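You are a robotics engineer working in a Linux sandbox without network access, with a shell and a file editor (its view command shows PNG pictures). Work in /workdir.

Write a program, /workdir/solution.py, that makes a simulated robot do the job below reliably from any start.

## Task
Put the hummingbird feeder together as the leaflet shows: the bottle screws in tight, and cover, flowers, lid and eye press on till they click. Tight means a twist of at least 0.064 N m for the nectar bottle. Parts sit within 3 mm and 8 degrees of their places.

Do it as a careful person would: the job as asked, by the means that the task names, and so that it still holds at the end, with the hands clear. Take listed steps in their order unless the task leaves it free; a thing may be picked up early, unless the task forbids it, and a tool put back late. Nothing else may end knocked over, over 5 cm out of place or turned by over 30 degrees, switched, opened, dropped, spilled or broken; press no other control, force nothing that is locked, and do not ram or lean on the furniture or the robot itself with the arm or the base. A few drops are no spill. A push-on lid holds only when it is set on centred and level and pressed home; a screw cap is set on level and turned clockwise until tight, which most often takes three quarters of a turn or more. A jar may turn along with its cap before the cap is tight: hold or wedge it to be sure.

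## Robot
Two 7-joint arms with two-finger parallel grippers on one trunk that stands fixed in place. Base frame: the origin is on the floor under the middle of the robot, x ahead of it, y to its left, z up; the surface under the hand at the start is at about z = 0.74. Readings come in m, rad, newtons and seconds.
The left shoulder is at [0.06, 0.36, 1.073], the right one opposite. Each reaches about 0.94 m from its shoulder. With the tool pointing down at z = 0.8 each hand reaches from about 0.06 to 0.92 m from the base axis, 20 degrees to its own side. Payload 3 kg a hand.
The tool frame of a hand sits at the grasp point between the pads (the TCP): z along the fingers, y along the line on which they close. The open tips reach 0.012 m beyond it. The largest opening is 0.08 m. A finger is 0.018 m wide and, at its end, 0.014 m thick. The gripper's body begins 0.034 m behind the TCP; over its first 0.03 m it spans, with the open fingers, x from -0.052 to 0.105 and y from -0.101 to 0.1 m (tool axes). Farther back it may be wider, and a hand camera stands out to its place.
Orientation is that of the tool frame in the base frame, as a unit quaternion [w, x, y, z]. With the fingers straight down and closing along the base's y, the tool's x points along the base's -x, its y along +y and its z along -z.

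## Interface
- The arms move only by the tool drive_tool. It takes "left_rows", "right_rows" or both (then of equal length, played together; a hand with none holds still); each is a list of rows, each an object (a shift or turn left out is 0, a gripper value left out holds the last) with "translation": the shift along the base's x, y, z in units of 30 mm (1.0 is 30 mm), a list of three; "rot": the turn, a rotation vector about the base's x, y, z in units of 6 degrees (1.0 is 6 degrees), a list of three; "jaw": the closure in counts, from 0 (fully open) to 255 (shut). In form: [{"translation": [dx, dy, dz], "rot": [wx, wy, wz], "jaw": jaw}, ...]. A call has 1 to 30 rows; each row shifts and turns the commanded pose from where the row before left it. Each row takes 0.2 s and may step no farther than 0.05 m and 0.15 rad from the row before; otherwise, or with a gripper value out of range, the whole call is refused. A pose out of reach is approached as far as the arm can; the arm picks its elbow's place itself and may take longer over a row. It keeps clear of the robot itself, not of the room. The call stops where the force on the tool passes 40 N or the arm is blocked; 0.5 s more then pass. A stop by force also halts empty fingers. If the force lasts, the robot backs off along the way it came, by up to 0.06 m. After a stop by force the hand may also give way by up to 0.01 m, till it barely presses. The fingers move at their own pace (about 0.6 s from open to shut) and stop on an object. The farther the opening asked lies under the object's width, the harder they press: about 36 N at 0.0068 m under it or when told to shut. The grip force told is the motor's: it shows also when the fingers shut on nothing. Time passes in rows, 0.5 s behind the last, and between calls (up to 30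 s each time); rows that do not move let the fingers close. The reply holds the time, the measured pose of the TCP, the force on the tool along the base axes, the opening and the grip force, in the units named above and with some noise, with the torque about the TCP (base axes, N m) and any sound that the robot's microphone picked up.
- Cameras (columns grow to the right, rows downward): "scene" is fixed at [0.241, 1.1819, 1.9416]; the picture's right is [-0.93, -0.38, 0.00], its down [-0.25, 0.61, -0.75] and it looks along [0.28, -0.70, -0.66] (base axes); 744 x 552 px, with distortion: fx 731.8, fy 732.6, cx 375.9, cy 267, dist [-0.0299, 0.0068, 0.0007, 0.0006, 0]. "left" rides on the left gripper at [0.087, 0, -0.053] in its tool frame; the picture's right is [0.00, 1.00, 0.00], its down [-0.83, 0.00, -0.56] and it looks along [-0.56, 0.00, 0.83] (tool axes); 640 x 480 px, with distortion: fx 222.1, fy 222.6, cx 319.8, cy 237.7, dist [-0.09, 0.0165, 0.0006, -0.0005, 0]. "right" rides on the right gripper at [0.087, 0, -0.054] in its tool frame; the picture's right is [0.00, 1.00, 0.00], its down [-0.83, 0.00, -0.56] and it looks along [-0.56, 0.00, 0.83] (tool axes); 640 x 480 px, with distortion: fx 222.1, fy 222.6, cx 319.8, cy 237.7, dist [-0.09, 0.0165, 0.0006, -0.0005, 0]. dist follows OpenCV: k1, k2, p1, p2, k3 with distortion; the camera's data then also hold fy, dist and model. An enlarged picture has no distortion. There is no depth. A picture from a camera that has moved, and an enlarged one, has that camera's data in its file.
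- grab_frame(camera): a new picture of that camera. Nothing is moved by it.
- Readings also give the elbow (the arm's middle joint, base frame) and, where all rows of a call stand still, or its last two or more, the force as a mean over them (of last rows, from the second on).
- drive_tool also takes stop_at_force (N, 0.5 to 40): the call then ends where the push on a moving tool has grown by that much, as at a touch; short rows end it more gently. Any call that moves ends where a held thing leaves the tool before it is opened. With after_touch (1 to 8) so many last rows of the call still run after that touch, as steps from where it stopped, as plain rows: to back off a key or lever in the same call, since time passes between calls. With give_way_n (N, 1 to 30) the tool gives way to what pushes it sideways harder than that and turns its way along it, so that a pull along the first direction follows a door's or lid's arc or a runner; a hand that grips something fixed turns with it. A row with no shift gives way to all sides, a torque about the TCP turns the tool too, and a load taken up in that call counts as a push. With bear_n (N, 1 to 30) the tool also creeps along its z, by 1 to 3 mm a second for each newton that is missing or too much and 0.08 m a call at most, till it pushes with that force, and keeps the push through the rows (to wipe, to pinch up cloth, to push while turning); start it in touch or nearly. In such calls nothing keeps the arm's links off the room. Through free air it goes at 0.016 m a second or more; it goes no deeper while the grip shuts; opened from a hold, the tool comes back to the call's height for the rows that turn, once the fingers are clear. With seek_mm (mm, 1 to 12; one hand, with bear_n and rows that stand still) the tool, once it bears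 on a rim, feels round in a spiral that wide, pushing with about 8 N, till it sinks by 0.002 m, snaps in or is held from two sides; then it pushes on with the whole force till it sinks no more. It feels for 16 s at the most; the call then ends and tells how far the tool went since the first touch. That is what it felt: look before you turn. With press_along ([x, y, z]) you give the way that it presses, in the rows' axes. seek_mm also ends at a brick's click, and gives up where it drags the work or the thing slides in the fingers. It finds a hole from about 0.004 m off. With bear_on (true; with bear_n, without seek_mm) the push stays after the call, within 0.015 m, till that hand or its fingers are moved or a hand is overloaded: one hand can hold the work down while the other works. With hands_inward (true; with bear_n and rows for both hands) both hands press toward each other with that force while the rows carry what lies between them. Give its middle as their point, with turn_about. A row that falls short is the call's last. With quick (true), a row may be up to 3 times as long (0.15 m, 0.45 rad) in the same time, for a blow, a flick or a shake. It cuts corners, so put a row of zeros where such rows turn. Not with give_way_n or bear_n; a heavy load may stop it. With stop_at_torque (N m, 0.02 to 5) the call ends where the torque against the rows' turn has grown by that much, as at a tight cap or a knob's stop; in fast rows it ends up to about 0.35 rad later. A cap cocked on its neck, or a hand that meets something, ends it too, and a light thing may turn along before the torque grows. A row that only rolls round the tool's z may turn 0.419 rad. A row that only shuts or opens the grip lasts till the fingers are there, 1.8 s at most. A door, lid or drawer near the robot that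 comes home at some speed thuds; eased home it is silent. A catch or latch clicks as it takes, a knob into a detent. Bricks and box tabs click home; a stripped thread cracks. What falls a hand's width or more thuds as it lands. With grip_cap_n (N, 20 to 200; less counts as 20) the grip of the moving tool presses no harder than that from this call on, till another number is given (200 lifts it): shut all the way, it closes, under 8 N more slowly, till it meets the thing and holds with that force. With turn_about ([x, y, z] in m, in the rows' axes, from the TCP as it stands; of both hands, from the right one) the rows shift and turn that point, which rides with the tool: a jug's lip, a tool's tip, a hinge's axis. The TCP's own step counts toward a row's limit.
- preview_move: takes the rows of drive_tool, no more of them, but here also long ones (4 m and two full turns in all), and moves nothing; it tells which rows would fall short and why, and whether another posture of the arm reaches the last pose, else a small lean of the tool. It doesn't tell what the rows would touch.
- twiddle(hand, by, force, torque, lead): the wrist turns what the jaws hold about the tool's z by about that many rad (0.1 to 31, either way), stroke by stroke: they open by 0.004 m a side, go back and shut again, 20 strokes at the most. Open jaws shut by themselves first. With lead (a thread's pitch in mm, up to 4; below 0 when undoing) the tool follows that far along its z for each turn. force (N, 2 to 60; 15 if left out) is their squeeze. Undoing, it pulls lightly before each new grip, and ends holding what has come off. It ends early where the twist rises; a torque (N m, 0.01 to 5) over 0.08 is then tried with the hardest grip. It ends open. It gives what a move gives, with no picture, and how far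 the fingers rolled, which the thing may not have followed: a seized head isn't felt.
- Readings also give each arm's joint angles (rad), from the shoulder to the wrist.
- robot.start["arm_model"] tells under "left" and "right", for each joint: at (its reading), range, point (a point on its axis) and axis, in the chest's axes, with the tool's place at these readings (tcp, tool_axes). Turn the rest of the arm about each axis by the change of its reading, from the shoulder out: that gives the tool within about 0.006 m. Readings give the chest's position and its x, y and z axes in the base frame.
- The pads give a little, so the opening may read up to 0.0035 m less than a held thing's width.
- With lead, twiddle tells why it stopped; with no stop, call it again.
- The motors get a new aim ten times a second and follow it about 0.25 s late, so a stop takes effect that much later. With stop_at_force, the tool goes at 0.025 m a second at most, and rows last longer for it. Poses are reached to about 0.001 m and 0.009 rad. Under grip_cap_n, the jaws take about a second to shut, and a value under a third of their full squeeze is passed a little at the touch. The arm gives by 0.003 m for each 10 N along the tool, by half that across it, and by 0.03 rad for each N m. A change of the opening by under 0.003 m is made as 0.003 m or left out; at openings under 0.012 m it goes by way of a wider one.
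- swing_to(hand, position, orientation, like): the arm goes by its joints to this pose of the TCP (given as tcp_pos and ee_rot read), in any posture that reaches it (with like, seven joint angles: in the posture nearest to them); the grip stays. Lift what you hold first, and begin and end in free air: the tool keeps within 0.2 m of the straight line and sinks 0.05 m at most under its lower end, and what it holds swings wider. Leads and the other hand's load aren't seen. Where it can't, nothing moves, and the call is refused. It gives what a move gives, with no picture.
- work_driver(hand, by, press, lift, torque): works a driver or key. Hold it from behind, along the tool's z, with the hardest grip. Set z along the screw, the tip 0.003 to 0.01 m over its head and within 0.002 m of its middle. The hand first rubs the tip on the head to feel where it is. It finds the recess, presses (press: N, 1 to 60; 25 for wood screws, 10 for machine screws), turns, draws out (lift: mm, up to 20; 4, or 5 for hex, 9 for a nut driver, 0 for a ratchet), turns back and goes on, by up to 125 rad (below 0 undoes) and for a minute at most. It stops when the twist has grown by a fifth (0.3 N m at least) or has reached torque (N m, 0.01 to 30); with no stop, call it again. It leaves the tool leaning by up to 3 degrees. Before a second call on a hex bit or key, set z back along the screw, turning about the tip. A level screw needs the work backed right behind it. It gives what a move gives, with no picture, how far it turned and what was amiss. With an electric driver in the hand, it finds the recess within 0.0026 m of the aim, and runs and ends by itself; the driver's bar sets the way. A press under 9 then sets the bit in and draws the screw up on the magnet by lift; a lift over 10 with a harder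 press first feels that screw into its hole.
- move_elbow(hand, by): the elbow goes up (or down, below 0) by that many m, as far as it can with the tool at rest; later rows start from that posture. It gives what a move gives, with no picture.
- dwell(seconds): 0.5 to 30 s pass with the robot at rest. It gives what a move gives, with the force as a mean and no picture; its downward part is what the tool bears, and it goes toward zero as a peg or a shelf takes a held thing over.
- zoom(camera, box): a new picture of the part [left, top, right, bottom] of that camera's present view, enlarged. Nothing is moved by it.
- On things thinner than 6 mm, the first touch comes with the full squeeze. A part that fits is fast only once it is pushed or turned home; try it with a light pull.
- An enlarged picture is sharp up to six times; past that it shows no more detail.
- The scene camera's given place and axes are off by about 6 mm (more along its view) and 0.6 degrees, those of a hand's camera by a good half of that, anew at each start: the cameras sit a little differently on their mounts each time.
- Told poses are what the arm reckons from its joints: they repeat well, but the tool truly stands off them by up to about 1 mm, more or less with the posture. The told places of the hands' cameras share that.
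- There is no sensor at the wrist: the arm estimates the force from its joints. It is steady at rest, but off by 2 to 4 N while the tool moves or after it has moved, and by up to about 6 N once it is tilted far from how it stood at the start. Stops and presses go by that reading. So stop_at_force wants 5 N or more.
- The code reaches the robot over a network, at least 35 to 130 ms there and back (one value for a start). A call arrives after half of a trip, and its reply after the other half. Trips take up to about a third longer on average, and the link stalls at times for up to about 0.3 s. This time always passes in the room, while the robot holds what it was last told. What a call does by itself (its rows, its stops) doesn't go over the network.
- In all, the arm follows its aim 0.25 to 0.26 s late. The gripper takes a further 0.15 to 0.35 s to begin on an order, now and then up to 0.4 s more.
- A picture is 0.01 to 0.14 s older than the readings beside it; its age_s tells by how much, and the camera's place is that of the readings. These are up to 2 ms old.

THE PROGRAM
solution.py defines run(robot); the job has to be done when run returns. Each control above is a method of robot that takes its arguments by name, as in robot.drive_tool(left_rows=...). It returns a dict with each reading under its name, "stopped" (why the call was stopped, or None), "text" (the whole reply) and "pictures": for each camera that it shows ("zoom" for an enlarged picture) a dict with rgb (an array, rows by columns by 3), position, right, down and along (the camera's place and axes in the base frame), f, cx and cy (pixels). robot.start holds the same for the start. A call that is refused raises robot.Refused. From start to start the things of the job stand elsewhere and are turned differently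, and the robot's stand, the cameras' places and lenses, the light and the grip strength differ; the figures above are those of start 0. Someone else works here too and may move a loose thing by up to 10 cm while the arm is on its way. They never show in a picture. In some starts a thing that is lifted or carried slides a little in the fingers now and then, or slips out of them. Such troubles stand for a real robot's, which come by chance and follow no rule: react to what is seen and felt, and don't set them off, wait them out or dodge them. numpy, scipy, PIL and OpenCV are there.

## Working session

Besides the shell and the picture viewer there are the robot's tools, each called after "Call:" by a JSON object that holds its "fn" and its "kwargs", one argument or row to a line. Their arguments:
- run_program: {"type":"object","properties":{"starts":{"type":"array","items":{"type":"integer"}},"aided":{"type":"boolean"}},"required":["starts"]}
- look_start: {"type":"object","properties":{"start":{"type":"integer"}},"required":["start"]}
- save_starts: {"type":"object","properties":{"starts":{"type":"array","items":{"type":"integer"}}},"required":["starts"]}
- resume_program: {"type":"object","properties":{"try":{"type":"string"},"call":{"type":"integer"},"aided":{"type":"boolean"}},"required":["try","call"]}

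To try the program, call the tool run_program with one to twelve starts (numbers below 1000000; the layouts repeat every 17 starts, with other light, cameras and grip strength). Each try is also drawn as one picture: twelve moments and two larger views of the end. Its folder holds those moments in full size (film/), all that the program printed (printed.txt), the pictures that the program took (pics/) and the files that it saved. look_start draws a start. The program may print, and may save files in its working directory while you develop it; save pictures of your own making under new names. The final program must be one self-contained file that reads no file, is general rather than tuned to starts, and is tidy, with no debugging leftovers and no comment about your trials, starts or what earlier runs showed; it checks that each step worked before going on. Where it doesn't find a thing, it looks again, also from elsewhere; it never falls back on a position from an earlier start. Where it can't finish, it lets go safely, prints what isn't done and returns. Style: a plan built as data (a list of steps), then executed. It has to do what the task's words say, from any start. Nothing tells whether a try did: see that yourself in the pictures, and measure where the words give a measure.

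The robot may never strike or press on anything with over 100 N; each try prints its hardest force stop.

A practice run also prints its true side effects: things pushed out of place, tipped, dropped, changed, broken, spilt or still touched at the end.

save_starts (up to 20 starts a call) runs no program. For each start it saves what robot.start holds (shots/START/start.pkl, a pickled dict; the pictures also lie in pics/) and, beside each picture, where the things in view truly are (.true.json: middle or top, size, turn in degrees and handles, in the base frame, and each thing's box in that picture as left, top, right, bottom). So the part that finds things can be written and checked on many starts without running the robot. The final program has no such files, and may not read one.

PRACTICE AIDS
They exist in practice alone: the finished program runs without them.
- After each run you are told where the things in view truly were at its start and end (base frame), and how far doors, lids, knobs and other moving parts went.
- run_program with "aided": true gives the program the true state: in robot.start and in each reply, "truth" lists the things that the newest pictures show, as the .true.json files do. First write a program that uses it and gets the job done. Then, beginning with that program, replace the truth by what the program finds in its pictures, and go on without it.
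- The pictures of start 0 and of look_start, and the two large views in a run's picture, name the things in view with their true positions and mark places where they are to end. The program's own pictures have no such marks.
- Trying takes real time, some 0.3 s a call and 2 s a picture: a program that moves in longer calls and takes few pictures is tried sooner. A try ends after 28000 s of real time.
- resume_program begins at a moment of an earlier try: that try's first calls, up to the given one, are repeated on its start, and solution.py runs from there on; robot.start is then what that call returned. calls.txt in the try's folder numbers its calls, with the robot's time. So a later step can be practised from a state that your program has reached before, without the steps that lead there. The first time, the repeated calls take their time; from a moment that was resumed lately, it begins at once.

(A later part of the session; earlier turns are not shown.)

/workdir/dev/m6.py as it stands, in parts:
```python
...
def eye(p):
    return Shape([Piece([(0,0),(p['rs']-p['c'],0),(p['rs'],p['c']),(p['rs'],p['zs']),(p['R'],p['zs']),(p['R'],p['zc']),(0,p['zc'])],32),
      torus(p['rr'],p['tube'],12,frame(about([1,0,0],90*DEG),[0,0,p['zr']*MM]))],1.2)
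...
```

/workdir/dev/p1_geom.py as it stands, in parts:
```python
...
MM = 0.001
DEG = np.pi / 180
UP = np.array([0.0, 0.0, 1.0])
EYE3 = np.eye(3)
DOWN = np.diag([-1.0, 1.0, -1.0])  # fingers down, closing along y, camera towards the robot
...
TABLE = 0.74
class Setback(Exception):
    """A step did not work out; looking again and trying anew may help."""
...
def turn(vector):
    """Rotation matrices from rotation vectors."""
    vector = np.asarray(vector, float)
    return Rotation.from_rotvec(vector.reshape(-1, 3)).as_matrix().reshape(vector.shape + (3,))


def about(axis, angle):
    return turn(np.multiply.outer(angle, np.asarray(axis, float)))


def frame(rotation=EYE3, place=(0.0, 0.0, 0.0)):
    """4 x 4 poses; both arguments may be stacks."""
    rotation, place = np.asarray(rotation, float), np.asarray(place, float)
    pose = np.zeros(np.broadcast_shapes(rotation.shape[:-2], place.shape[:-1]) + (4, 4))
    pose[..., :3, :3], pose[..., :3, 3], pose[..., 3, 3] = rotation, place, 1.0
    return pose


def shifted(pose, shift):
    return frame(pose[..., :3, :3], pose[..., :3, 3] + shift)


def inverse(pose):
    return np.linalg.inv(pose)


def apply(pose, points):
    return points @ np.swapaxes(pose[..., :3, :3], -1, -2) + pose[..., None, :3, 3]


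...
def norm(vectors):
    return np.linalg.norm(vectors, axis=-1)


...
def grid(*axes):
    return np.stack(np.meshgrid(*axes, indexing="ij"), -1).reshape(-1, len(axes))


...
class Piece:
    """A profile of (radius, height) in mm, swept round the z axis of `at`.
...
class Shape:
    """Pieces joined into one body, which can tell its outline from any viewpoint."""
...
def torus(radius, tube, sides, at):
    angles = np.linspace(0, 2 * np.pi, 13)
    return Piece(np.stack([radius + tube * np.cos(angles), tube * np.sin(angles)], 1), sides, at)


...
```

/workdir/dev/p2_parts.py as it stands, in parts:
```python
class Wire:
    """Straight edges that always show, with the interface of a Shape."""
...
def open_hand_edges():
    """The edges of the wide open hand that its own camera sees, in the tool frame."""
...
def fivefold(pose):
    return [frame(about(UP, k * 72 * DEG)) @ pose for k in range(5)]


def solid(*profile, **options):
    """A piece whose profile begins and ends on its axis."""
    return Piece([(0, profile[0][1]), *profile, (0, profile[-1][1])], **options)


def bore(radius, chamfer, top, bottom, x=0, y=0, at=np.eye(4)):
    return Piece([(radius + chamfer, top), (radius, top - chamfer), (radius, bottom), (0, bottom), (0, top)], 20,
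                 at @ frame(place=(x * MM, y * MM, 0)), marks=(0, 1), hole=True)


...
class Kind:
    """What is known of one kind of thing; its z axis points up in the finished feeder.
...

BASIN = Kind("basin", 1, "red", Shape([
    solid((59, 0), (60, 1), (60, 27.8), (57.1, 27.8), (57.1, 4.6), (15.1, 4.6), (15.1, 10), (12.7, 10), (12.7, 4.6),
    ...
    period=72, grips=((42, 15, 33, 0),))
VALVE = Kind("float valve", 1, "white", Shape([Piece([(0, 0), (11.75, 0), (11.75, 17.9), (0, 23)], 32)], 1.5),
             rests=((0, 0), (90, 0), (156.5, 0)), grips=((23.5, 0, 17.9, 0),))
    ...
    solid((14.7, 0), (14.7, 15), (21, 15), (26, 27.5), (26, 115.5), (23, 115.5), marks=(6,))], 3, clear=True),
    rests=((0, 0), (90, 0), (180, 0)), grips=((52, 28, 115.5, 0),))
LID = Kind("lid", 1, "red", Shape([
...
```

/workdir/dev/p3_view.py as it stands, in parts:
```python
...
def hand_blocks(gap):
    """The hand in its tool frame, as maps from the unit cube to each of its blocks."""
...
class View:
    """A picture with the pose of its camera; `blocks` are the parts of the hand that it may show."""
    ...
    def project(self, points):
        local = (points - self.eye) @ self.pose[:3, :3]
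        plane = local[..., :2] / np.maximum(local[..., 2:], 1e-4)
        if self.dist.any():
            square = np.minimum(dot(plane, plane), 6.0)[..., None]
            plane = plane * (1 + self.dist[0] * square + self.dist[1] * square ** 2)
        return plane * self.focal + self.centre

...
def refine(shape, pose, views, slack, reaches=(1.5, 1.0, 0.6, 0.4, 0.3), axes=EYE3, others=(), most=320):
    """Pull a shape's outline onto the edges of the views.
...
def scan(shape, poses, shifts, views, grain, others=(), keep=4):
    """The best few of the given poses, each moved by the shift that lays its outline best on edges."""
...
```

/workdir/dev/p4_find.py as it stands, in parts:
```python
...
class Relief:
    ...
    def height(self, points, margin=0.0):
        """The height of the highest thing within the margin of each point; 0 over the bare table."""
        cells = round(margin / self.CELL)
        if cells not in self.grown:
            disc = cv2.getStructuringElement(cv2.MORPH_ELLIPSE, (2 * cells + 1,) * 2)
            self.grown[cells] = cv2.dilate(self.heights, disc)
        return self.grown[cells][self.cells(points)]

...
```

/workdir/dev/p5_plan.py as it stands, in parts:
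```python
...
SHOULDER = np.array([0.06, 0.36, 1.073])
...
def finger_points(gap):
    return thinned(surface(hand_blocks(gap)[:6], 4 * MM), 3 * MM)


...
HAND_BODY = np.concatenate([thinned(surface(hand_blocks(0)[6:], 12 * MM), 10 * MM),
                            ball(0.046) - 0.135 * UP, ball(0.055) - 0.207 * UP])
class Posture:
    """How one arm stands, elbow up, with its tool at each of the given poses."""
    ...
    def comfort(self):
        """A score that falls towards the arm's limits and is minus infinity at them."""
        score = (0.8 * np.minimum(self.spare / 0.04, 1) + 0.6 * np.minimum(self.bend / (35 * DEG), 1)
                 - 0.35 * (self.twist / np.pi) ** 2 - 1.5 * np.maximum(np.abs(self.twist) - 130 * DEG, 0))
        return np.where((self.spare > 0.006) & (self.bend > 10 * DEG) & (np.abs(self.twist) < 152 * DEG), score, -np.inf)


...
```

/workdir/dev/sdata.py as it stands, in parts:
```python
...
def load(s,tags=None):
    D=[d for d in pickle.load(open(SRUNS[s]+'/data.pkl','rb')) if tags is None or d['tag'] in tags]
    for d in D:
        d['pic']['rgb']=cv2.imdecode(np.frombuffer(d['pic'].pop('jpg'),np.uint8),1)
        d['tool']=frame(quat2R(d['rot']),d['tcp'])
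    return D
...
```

```bash
cd /workdir/dev; cat e13.py | cut -c1-220; cut -c1-200 ../runs/015_start2/printed.txt | head -50
```

```text
def run(robot):
    b=B(robot); b.cam('left'); h='right'; Z=np.array([0,0,1.]); data=[]
    def keep(tag,h,r,X=None):
        data.append(dict(tag=tag,hand=h,pic=r['pictures']['zoom'],tcp=b.s[h+'_tcp_pos'],rot=b.s[h+'_ee_rot'],gap=b.s[h+'_finger_gap'],X=X))
    def snap(tag,h,X,half):
        b.call('dwell',seconds=0.5); keep(tag,h,b.zoom_at(h,X,half),X)
    b.call('drive_tool',right_rows=[{}]*5,bear_n=1); b.grip(h,0.07); p,R=b.pose(h); b.move(h,p+Z*0.07)
    b.move(h,[0.6,-0.3,0.95],rz(-90)@DOWN)
    top=np.array([0.747,-0.009,0.894])
    b.move(h,top+[0,-0.15,0.03],rz(90)@rv([0,np.radians(-30),0])@DOWN) if False else None
    b.move(h,[0.6,-0.3,0.95],DOWN); b.move(h,[0.66,-0.2,0.91],rz(66)@DOWN); b.move(h,[0.68,-0.16,0.87],rz(66)@rv([0,np.radians(-25),0])@DOWN)
    snap('standing bottle',h,top-Z*0.06,0.08)
    h='left'; l=np.array([0.674,0.354,0.74])
    b.move(h,l+Z*0.1,DOWN,gap=0.08); b.move(h,l+Z*0.021); b.say('grip lid',h,b.grip(h,0)); b.move(h,l+Z*0.21); b.move(h,top+Z*0.05)
    snap('lid side','right',top+Z*0.02,0.04); snap('held lid',h,top+Z*0.01,0.05)
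    b.say('lid down',h,b.move(h,top+Z*0.005,step=0.002,stop_at_force=5)); b.tr('lid','basin'); snap('lid side','right',top+Z*0.0,0.04)
    p,_=b.pose(h)
    for f in (10,15,20,25):
        r=b.move(h,p-Z*0.014,step=0.002,stop_at_force=f); b.say(f'lid {f}',h,r); b.tr('lid','basin')
        if r.get('heard'): break
    snap('lid side','right',top+Z*0.0,0.04)
    b.say('open',h,b.grip(h,0.07)); b.move(h,top+Z*0.08); b.tr('lid','basin')
    e=np.array([0.583,-0.019,0.747]); n=np.array([np.cos(np.radians(137)),np.sin(np.radians(137)),0])
    b.move(h,[0.6,0.3,0.95]); b.move('right',[0.6,-0.3,0.95],DOWN)
    R0=rz(137+180)@DOWN; R=rv(np.cross(Z,n)*-np.radians(35))@R0
    g=e+n*0.0065; g[2]=0.756; h='right'
    b.move(h,g+Z*0.1,R,gap=0.04); b.say('at eye',h,b.move(h,g,R,stop_at_force=6)); b.say('grip eye',h,b.grip(h,0)); b.move(h,g+Z*0.05); b.tr('eye'); snap('held eye',h,g+Z*0.045,0.03)
    pickle.dump(data,open('data.pkl','wb'))
[grip lid] t=341.4 p=[0.674, 0.3541, 0.7606] F=[0.1, 0.3, 0.4] M=[0.17, 0.07, -0.03] gap=0.0528 g=32.4 stop= [] []
STOPPED stopped in row 19 (left hand): the force on the tool changed by as much as was asked; the commanded 
[lid down] t=352.8 p=[0.7473, -0.0089, 0.9135] F=[-0.3, -0.1, 1.4] M=[0.18, 0.09, 0.03] gap=0.0528 g=31.9 stop=stopped in row 19 (left hand): the force on the tool changed by as muc [] []
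   truth: [('basin', [0.746, -0.008, 0.754], -127.0, 0), ('lid', [0.747, -0.009, 0.904], 24.0, 0)]
STOPPED stopped in row 8 (left hand): the force on the tool changed by as much as was asked; the commanded p
[lid 10] t=356.6 p=[0.7474, -0.0095, 0.9081] F=[-0.1, 0.2, 0.8] M=[0.09, 0.18, -0.04] gap=0.0528 g=31.9 stop=stopped in row 8 (left hand): the force on the tool changed by as much [] []
   truth: [('basin', [0.747, -0.009, 0.754], -127.0, 0), ('lid', [0.747, -0.01, 0.899], 24.0, 0)]
[lid 15] t=358.4 p=[0.7476, -0.0093, 0.9076] F=[-1.7, -0.1, 12.7] M=[0.17, 0.23, -0.09] gap=0.0528 g=32.2 stop= [] []
   truth: [('basin', [0.747, -0.009, 0.754], -127.0, 0), ('lid', [0.748, -0.009, 0.899], 24.0, 0)]
[lid 20] t=360.2 p=[0.7477, -0.0099, 0.9068] F=[-3.5, -0.1, 21.5] M=[0.22, 0.22, -0.15] gap=0.0528 g=31.7 stop= ['heard: snap'] ['heard']
   truth: [('basin', [0.747, -0.01, 0.754], -127.0, 0), ('lid', [0.748, -0.01, 0.898], 24.0, 0)]
[open] t=363.7 p=[0.7476, -0.0094, 0.9068] F=[0.7, -0.2, -0.6] M=[0.11, 0.09, -0.2] gap=0.0699 g=0.1 stop= [] []
   truth: [('basin', [0.748, -0.009, 0.754], -127.0, 0), ('lid', [0.748, -0.009, 0.898], 24.0, 0)]
[at eye] t=376.8 p=[0.5784, -0.0151, 0.7561] F=[1.3, -2.2, 1.3] M=[0.11, 0.06, -0.04] gap=0.0402 g=0.1 stop= [] []
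[grip eye] t=378.1 p=[0.5785, -0.0151, 0.7562] F=[1.4, -2.2, 1.2] M=[0.12, 0.04, -0.04] gap=0.0138 g=32.1 stop= [] []
   truth: [('eye', [0.583, -0.019, 0.797], 47.0, 100)]
```

```bash
cd /workdir/dev; tail -14 e14.py | cut -c1-240; cut -c1-170 ../runs/016_start2/printed.txt | grep -v STOPPED | tail -22; cat e12.py | cut -c1-240;  cut -c1-170 ../runs/014_start2/printed.txt | grep -v STOPPED | tail -24
```

```text
    b.move(h,[0.58,-0.12,0.98],rz(50)@rv([0,np.radians(35),0])@DOWN)
    b.move(h,[0.62,-0.12,0.98],rz(50)@rv([0,np.radians(-20),0])@DOWN)
    R=rz(50)@rv([0,np.radians(-65.6),0])@DOWN; print(R@ax_t)
    b.move(h,top+Z*0.03-R@tip_t,R); b.move(h,top+Z*0.006-R@tip_t,R); snap('eye in',h,top,0.03)
    b.move('left',[0.70,0.15,0.93],rz(-80)@rv([0,np.radians(-25),0])@DOWN); snap('eye side','left',top+Z*0.02,0.04)
    b.say('eye down',h,b.move(h,top-Z*0.012-R@tip_t,step=0.002,stop_at_force=5)); snap('eye side','left',top+Z*0.02,0.04); b.tr('eye')
    b.say('open',h,b.grip(h,0.04)); p,_=b.pose(h); b.move(h,p-R[:,2]*0.05+Z*0.01); snap('eye side','left',top+Z*0.02,0.04); b.tr('eye')
    b.move(h,top+Z*0.09,rz(0)@DOWN,gap=0)
    for f in (5,10,15,20,25):
        r=b.move(h,top+Z*0.045,step=0.002,stop_at_force=f); b.say(f'eye {f}',h,r); b.tr('eye','basin')
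        if r.get('heard'): break
    snap('eye side','left',top+Z*0.02,0.04)
    b.move(h,top+Z*0.1)
    pickle.dump(data,open('data.pkl','wb'))
[0.01495089 0.0001769  0.01528016] [-0.9106833  -0.00152932 -0.4131024 ]
[ 1.17261751e-03 -9.81732097e-04  9.99998831e-01]
[eye down] t=398.5 p=[0.7431, -0.0156, 0.9257] F=[-1.5, -2.5, -0.7] M=[-0.03, -0.2, -0.14] gap=0.0138 g=32.3 stop=stopped in row 8 (right hand): the force on the tool cha
   truth: [('eye', [0.748, -0.009, 0.935], 144.0, 0)]
[open] t=401.3 p=[0.7431, -0.0155, 0.9268] F=[-1.0, -2.5, -0.4] M=[-0.01, -0.17, -0.04] gap=0.0396 g=0.0 stop= [] []
   truth: [('eye', [0.747, -0.009, 0.926], 147.0, 0)]
[eye 5] t=411.6 p=[0.7479, -0.0091, 0.9654] F=[-0.1, -1.8, 2.3] M=[0.24, -0.07, 0.15] gap=0.0 g=25.2 stop=stopped in row 20 (right hand): the force on the tool changed by
   truth: [('basin', [0.748, -0.009, 0.754], -127.0, 0), ('eye', [0.748, -0.009, 0.926], 147.0, 0)]
[eye 10] t=413.7 p=[0.7483, -0.0092, 0.9651] F=[0.6, -0.6, 4.3] M=[0.08, 0.0, -0.01] gap=0.0 g=25.2 stop=stopped in row 6 (right hand): the force on the tool changed by a
   truth: [('basin', [0.748, -0.009, 0.754], -127.0, 0), ('eye', [0.748, -0.01, 0.926], 147.0, 0)]
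[eye 15] t=415.6 p=[0.7488, -0.0092, 0.9646] F=[-0.9, -0.1, 18.1] M=[-0.1, -0.09, 0.02] gap=0.0 g=25.1 stop= [] []
   truth: [('basin', [0.748, -0.009, 0.754], -127.0, 0), ('eye', [0.748, -0.01, 0.926], 147.0, 0)]
[eye 20] t=417.8 p=[0.7487, -0.0085, 0.9635] F=[-1.4, -1.7, 30.9] M=[-0.07, -0.01, 0.02] gap=0.0 g=24.7 stop= ['heard: snap'] ['heard']
   truth: [('basin', [0.748, -0.009, 0.754], -127.0, 0), ('eye', [0.748, -0.009, 0.925], 147.0, 0)]
def run(robot):
    b=B(robot); b.cam('left'); h='right'; Z=np.array([0,0,1.]); data=[]
    def rel():
        T={t['name']:t for t in b.call('grab_frame',camera='scene')['truth']}
        return T['feeder basin']['yaw'],(T['nectar bottle']['yaw']-T['feeder basin']['yaw']+180)%360-180,T['nectar bottle']['centre']
    def tq():
        return f'Mz={b.s["right_ft_torque"][2]:.3f} F={b.s["right_wrist_force"]} z={b.s["right_tcp_pos"][2]} yaw={np.degrees(np.arctan2(*b.pose(h)[1][1::-1,0])):.1f}'
    def back(n):
        b.call('drive_tool',right_rows=[{}]*5,bear_n=1); print('   unloaded',tq())
        b.grip(h,0.06); print('   open',tq()); b.call('drive_tool',right_rows=[{'rot':[0,0,3]}]*n); b.grip(h,0)
    b.grip(h,0.06); b.call('drive_tool',right_rows=[{'rot':[0,0,3]}]*15); b.grip(h,0)
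    for f,t in [(15,0.1),(15,0.15),(15,0.2),(15,0.3),(15,0.2),(15,0.15),None,(15,0.2),(15,0.3),(15,0.4),(20,0.2),(20,0.3),(20,0.4),None,(20,0.5),(20,0.6),(10,0.2),(10,0.3)][:] if False else []: pass
    for ft in [(15,0.1),(15,0.15),(15,0.2),(15,0.3),(15,0.2),(15,0.15),None,(15,0.2),(15,0.3),(15,0.4),(20,0.2),(20,0.3),(20,0.4),None,(20,0.5),(20,0.6),(10,0.2),(10,0.3)]:
        if ft is None:
            y=np.degrees(np.arctan2(*b.pose(h)[1][1::-1,0])); back(int(((0-y)%360)//18)); continue
        f,t=ft
        r=b.call('drive_tool',right_rows=[{}]*5+[{'rot':[0,0,-1]}]*7,bear_n=f,stop_at_torque=t); print(f,t,r.get('heard'),(r['stopped'] or '')[:90],rel(),tq())
15 0.1 None  (-91.0, 143.0, [0.742, -0.01, 0.837]) Mz=0.020 F=[-1.8, -0.8, 15.1] z=0.8771 yaw=-39.9
15 0.15 None  (-91.0, 101.0, [0.743, -0.01, 0.837]) Mz=0.020 F=[-3.5, -1.4, 14.5] z=0.8766 yaw=-81.6
15 0.2 None  (-91.0, 59.0, [0.743, -0.01, 0.837]) Mz=-0.020 F=[-1.8, 0.3, 13.4] z=0.8762 yaw=-123.8
15 0.3 None  (-91.0, 17.0, [0.743, -0.01, 0.836]) Mz=-0.010 F=[-2.0, -1.1, 14.6] z=0.876 yaw=-165.8
15 0.2 None stopped in row 12 (right hand): the torque grew by the amount asked; the commanded pose is (-94.0, -8.0, [0.744, -0.011, 0.836]) Mz=0.050 F=[-0.8, -0.3, 2.0] 
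15 0.15 None stopped in row 8 (right hand): the torque grew by the amount asked; the commanded pose is  (-104.0, -9.0, [0.745, -0.009, 0.836]) Mz=-0.030 F=[0.2, -1.1, 1.2
   unloaded Mz=-0.020 F=[0.6, -0.5, 0.4] z=0.8758 yaw=155.2
   open Mz=-0.040 F=[0.2, -0.8, -0.1] z=0.8758 yaw=155.2
15 0.2 None stopped in row 8 (right hand): the torque grew by the amount asked; the commanded pose is  (-116.0, -9.0, [0.745, -0.008, 0.836]) Mz=0.130 F=[0.3, 0.4, 1.4] z
15 0.3 None  (-158.0, -9.0, [0.748, -0.009, 0.836]) Mz=0.340 F=[3.1, -0.9, 14.0] z=0.8755 yaw=-60.4
15 0.4 None  (160.0, -9.0, [0.748, -0.008, 0.836]) Mz=0.330 F=[-0.6, -3.4, 16.5] z=0.8753 yaw=-102.3
20 0.2 None  (120.0, -9.0, [0.748, -0.008, 0.836]) Mz=0.270 F=[0.4, -2.2, 20.2] z=0.8753 yaw=-144.4
20 0.3 None  (78.0, -9.0, [0.748, -0.008, 0.836]) Mz=0.370 F=[-0.5, -2.0, 20.4] z=0.8752 yaw=173.6
20 0.4 None  (36.0, -9.0, [0.748, -0.009, 0.836]) Mz=0.350 F=[1.1, -4.2, 18.8] z=0.8752 yaw=131.8
   unloaded Mz=-0.020 F=[1.9, -3.3, 1.5] z=0.8753 yaw=131.2
   open Mz=0.030 F=[0.8, -2.0, 1.0] z=0.8743 yaw=131.2
20 0.5 None  (0.0, -9.0, [0.748, -0.007, 0.836]) Mz=0.370 F=[0.3, -1.5, 20.2] z=0.8711 yaw=-54.0
20 0.6 None  (-42.0, -9.0, [0.748, -0.008, 0.836]) Mz=0.300 F=[0.1, -2.7, 22.6] z=0.8713 yaw=-96.2
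10 0.2 None  (-84.0, -9.0, [0.747, -0.008, 0.836]) Mz=0.110 F=[0.4, -1.5, 10.8] z=0.8712 yaw=-138.5
10 0.3 None  (-127.0, -9.0, [0.747, -0.009, 0.836]) Mz=0.180 F=[1.7, -0.6, 9.7] z=0.8713 yaw=179.3
```

```bash
cd /workdir/dev; python - <<'E'
s=open('p2_parts.py').read()
a=s.index('BASIN = Kind('); b=s.index('VALVE = Kind(')
s=s[:a]+'''def basin_pieces():
    return [solid((59, 0), (60, 1), (60, 27.8), (57.1, 27.8), (57.1, 4.6), (15.1, 4.6), (15.1, 10), (12.7, 10),
                  (12.7, 4.6), sides=72),
            torus(84.6, 2.4, 48, frame(place=(0, 0, 5.2 * MM))),
            *[box((59, 84), (-2.4, 2.4), (3.2, 7.2), at) for at in fivefold(np.eye(4))]]


def cover_pieces(at):
    return [Piece([(8, 0), (55, 0), (55, 7), (60, 7), (60, 14), (21, 14), (21, 33.1), (16.9, 33.1), (15.4, 31.6),
                   (15.4, 15.5), (8, 15.5), (8, 0)], 72, at),
            *[bore(4.25, 1, 14, 0, 43, at=at @ turned) for turned in fivefold(np.eye(4))]]


COVER_SEAT = frame(about(UP, 36 * DEG), (0, 0, 20 * MM))
BASIN = Kind("basin", 1, "red", Shape(basin_pieces(), 4), period=72, grips=((3, 14, 27.8, 58.5),))
COVER = Kind("cover", 1, "red", Shape(cover_pieces(np.eye(4)), 4), period=72, grips=((42, 15, 33, 0),))
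COVERED_BASIN = Kind("covered basin", 1, "red", Shape(basin_pieces() + cover_pieces(COVER_SEAT), 4), period=72)
'''+s[b:]
s=s.replace("grips=((52, 28, 115.5, 0),))","grips=((52, 28, 115.5, 0), (29.4, 0, 15, 0)))")
open('p2_parts.py','w').write(s)
s=open('p5_plan.py').read()
s=s.replace("(self.spare > 0.006)","(self.spare > 0.004)")
open('p5_plan.py','w').write(s)
E
cat > p6_arm.py <<'E'


# ---------------------------------------------------------------- the arms

def camera_pose(picture):
    axes = np.array([picture["right"], picture["down"], picture["along"]], float).T
    return frame(Rotation.from_matrix(axes).as_matrix(), picture["position"])


def rows_through(poses, stride, sweep):
    """Rows of drive_tool from the first pose through the others, none longer than `stride` m or `sweep` rad."""
    rows = []
    for here, there in zip(poses, poses[1:]):
        shift = there[:3, 3] - here[:3, 3]
        spin = Rotation.from_matrix(there[:3, :3] @ here[:3, :3].T).as_rotvec()
        count = int(np.ceil(max(norm(shift) / stride, norm(spin) / sweep) - 1e-3))
        rows += [{"translation": (shift / count / 0.03).tolist(), "rot": (spin / count / (6 * DEG)).tolist()}
                 for _ in range(count)]
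    return rows


def miss(pose, other):
    """How far two poses are apart, as (distance, angle)."""
    return norm(pose[:3, 3] - other[:3, 3]), Rotation.from_matrix(pose[:3, :3] @ other[:3, :3].T).magnitude()


class Arm:
    """One arm with its gripper and camera; `readings` and `sounds` are shared with the other arm."""

    def __init__(self, robot, side, readings, sounds):
        self.robot, self.side, self.readings, self.sounds = robot, side, readings, sounds
        self.sign = 1 if side == "left" else -1
        self.rest = frame(DOWN, (0.48, self.sign * 0.5, 1.03))
        self.easy_joints = list(readings[f"{side}_joint angles"])
        self.lens = self.call("grab_frame", camera=side)["pictures"][side]
        self.mount = inverse(self.pose) @ camera_pose(self.lens)

    def call(self, control, **arguments):
        try:
            reply = getattr(self.robot, control)(**arguments)
        except self.robot.Refused as refusal:
            raise Setback(f"the robot refused {control}: {refusal}") from refusal
        self.readings.update(reply)
        if reply.get("heard"):
            self.sounds.append(str(reply["heard"]))
        return reply

    @property
    def pose(self):
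        w, *xyz = self.readings[f"{self.side}_ee_rot"]
        return frame(Rotation.from_quat([*xyz, w]).as_matrix(), self.readings[f"{self.side}_tcp_pos"])

    @property
    def gap(self):
        return self.readings[f"{self.side}_finger_gap"]

    @property
    def force(self):
        return np.array(self.readings[f"{self.side}_wrist_force"])

    @property
    def twist(self):
        return self.readings[f"{self.side}_ft_torque"][2]

    def posture(self, poses):
        return Posture(self.sign, SHOULDER * [1, self.sign, 1], np.asarray(poses))

    def drive(self, rows, **options):
        """Play rows; tells whether they ran to their end."""
        return not any(self.call("drive_tool", **{f"{self.side}_rows": rows[start:start + 30]}, **options)["stopped"]
                       for start in range(0, len(rows), 30))

    def move(self, *poses, stride=0.045, **options):
        return self.drive(rows_through([self.pose, *poses], stride, 0.14), **options)

    def settle(self, pose, within=0.3 * MM):
        """Take out what a move left over."""
        for _ in range(3):
            distance, angle = miss(self.pose, pose)
            if distance < within and angle < within / 0.04:
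                return
            self.move(pose)

    def feel(self, pose, force=6, stride=0.005):
        """Move slowly to a pose, or until something is touched; tells how far short it ended."""
        self.move(pose, stride=stride, stop_at_force=force)
        return miss(self.pose, pose)[0]

    def set_gap(self, gap):
        self.drive([{"jaw": int(np.clip(round(255 * (1 - gap / 0.08)), 0, 255))}])

    def unload(self):
        self.drive([{}] * 5, bear_n=1)

    def sweep(self, start, end, stride, sweep):
        """Poses from one to another, turning the way round that the wrist allows."""
        posture = self.posture([start, end])
        lean, yaw = posture.lean, posture.yaw
        turning = abs(yaw[1] - yaw[0]) + norm(lean[1] - lean[0])
        count = int(max(miss(start, end)[0] / stride, turning / sweep)) + 2
        return frame(turn(np.linspace(*lean, count)) @ about(UP, np.linspace(*yaw, count)) @ DOWN,
                     np.linspace(start[:3, 3], end[:3, 3], count))

    def can_pass(self, *poses):
        """Whether the robot itself finds all of these poses in reach, one after the other."""
        path = [self.pose]
        for pose in poses:
            path += list(self.sweep(path[-1], pose, 0.25, 0.7)[1:])
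        return "every row is in reach" in self.call(
            "preview_move", **{f"{self.side}_rows": rows_through(path, 1.0, 1.0)[:30]})["text"]

    def travel(self, goal, relief, load=np.zeros((0, 3))):
        """Go to a pose high over everything; `load` are points of a held thing in the tool frame."""
        path = self.sweep(self.pose, goal, 0.03, 0.13)
        if miss(self.pose, goal)[0] > 0.03 or miss(self.pose, goal)[1] > 0.2:
            points = apply(path, np.concatenate([finger_points(self.gap), HAND_BODY, load]))
            lack = (np.maximum(relief.height(points, 18 * MM) + 0.02, TABLE + 0.06) - points[..., 2]).max(1)
            heights = np.pad(path[:, 2, 3] + np.maximum(lack, 0), 2, "edge")
            path[:, 2, 3] = np.lib.stride_tricks.sliding_window_view(heights, 5).max(1)
        if not self.move(*path, goal) or miss(self.pose, goal)[0] > 0.01 or miss(self.pose, goal)[1] > 0.1:
            raise Setback(f"the {self.side} arm was stopped on its way")

    def park(self, relief):
        if miss(self.pose, self.rest)[0] < 0.02:
            return
        try:
            self.travel(self.rest, relief)
        except Setback:
            self.move(shifted(self.pose, UP * max(1.05 - self.pose[2, 3], 0)))
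            x, y, z, w = Rotation.from_matrix(DOWN).as_quat()
            self.call("swing_to", hand=self.side, position=self.rest[:3, 3].tolist(), orientation=[w, x, y, z],
                      like=self.easy_joints)

    def look(self, points):
        """An enlarged picture that takes in the given points, as far as the camera sees them."""
        whole = View(self.lens, self.pose @ self.mount)
        pixels = np.clip(whole.project(points), 0, whole.size)
        half = np.maximum(np.ptp(pixels, axis=0) / 2, whole.size / 12.2)
        middle = np.clip((pixels.min(0) + pixels.max(0)) / 2, half, whole.size - half)
        box = np.concatenate([middle - half, middle + half]).astype(int).tolist()
        picture = self.call("zoom", camera=self.side, box=box)["pictures"]["zoom"]
        return View(picture, self.pose @ self.mount, self.pose @ hand_blocks(self.gap)[:7])

    def look_at(self, thing, margin):
        return self.look((thing.points[::8, None] + margin * np.vstack([EYE3, -EYE3])).reshape(-1, 3))

    def view_fingers(self):
        """A picture of the open fingers, posed in the tool frame."""
        view = self.look(apply(self.pose, grid((-0.012, 0.016), (-0.062, 0.062), (-0.03, 0.012))))
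        view.pose, view.eye, view.blocks = self.mount, self.mount[:3, 3], None
        return view

    def calibrate(self, views):
        """Find out from pictures of the open fingers how the camera truly sits; tells whether that worked."""
        edges = Wire(open_hand_edges(), self.mount[:3, 3])
        steps = np.arange(-6, 7) * 1.5 * MM
        first = scan(edges, [np.eye(4)], grid(steps, steps, steps), views, 1.5 * MM, keep=1)[0]
        match = refine(edges, first, views, (3, 3, 3, 0.2, 0.2, 0.2), (2, 1.5, 1, 0.7, 0.5, 0.4))
        if match.support > 0.6:
            self.mount = inverse(match.pose) @ self.mount
        return match.support > 0.6
E
cat m11.py | cut -c1-200; python - <<'E'
import json
print(json.load(open('/workdir/runs/017_start0/pics/'+sorted(f for f in __import__('os').listdir('/workdir/runs/017_start0/pics') if f.endswith('zoom.json'))[0])))
E
```

```text
NOMAIN=1
exec(open('m9.py').read())
def cover(p):
    R,t,b,Rc,H,Ri,c,rh,Rh=[p[k] for k in 'R t b Rc H Ri c rh Rh'.split()]
    body=Piece([(8,0),(54,0),(55,1),(55,b),(R,b),(R,t),(Rc,t),(Rc,H),(Ri+c,H),(Ri,H-c),(Ri,p['f']),(8,p['f']),(8,0)],72)
    return Shape([body]+[Piece([(rh+p['ch'],t),(rh,t-p['ch']),(rh,0),(0,0),(0,t)],20,frame(place=Rh*MM*level(k*72*DEG)),marks=(0,1),hole=True) for k in range(5)],4)
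par=dict(R=60,t=14,b=8,Rc=21,H=34,Ri=15.4,c=1.5,rh=4.2,ch=1,Rh=43,f=16)
G=groups_for('feeder cover',tag='cover')
fitshape(cover,par,{'*':0.01},G,[2,1.5,1,1],slack=(3,3,1,0.05,0.05,20))
par=fitshape(cover,par,{'*':0.5,'Rh':0.01,'t':0.1,'f':3},G,[0.8,0.6,0.5,0.5,0.4,0.4],slack=(3,3,1,0.05,0.05,20),viewsig=0.25)
src=open('m5.py').read(); exec(src[src.index('def flower'):src.index("if 'NOMAIN'")])
par=dict(rs=4,zs=13.1,rd=9.1,z0=14.8,z1=21.1,R=11.26,lob=11,ry=5.2,H=24,cy=2,rk=1.46,c0=1,ch=0.4)
G=groups_for('feeder flower',(12,15,9))
for g in G: g[0]=g[0]@frame(about(UP,-18*DEG))
fitshape(flower,par,{'*':0.01},G,[2,1.5,1,1],slack=(3,3,1,0.05,0.05,20))
par=fitshape(flower,par,{'*':0.5,'lob':3,'H':0.05},G,[0.6,0.5,0.4,0.3,0.3,0.2],slack=(3,3,1,0.05,0.05,20),viewsig=0.2)
src=open('m6.py').read()
exec(src[src.index('def valve'):src.index("items+=[(valve")]); exec(src[src.index('def lid'):src.index("items+=[(lid")])
exec(src[src.index('def eye'):src.index("items+=[(eye")].replace("mkview(d,CAL[s])","fview(s,d)"))
{'position': [0.6994, 0.0795, 1.0992], 'right': [1.0, 0.004, 0.0028], 'down': [0.0031, -0.9603, 0.2788], 'along': [0.0038, -0.2788, -0.9603], 'f': 303.4, 'cx': 323.7, 'cy': 102.4, 'age_s': 0.095}
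```

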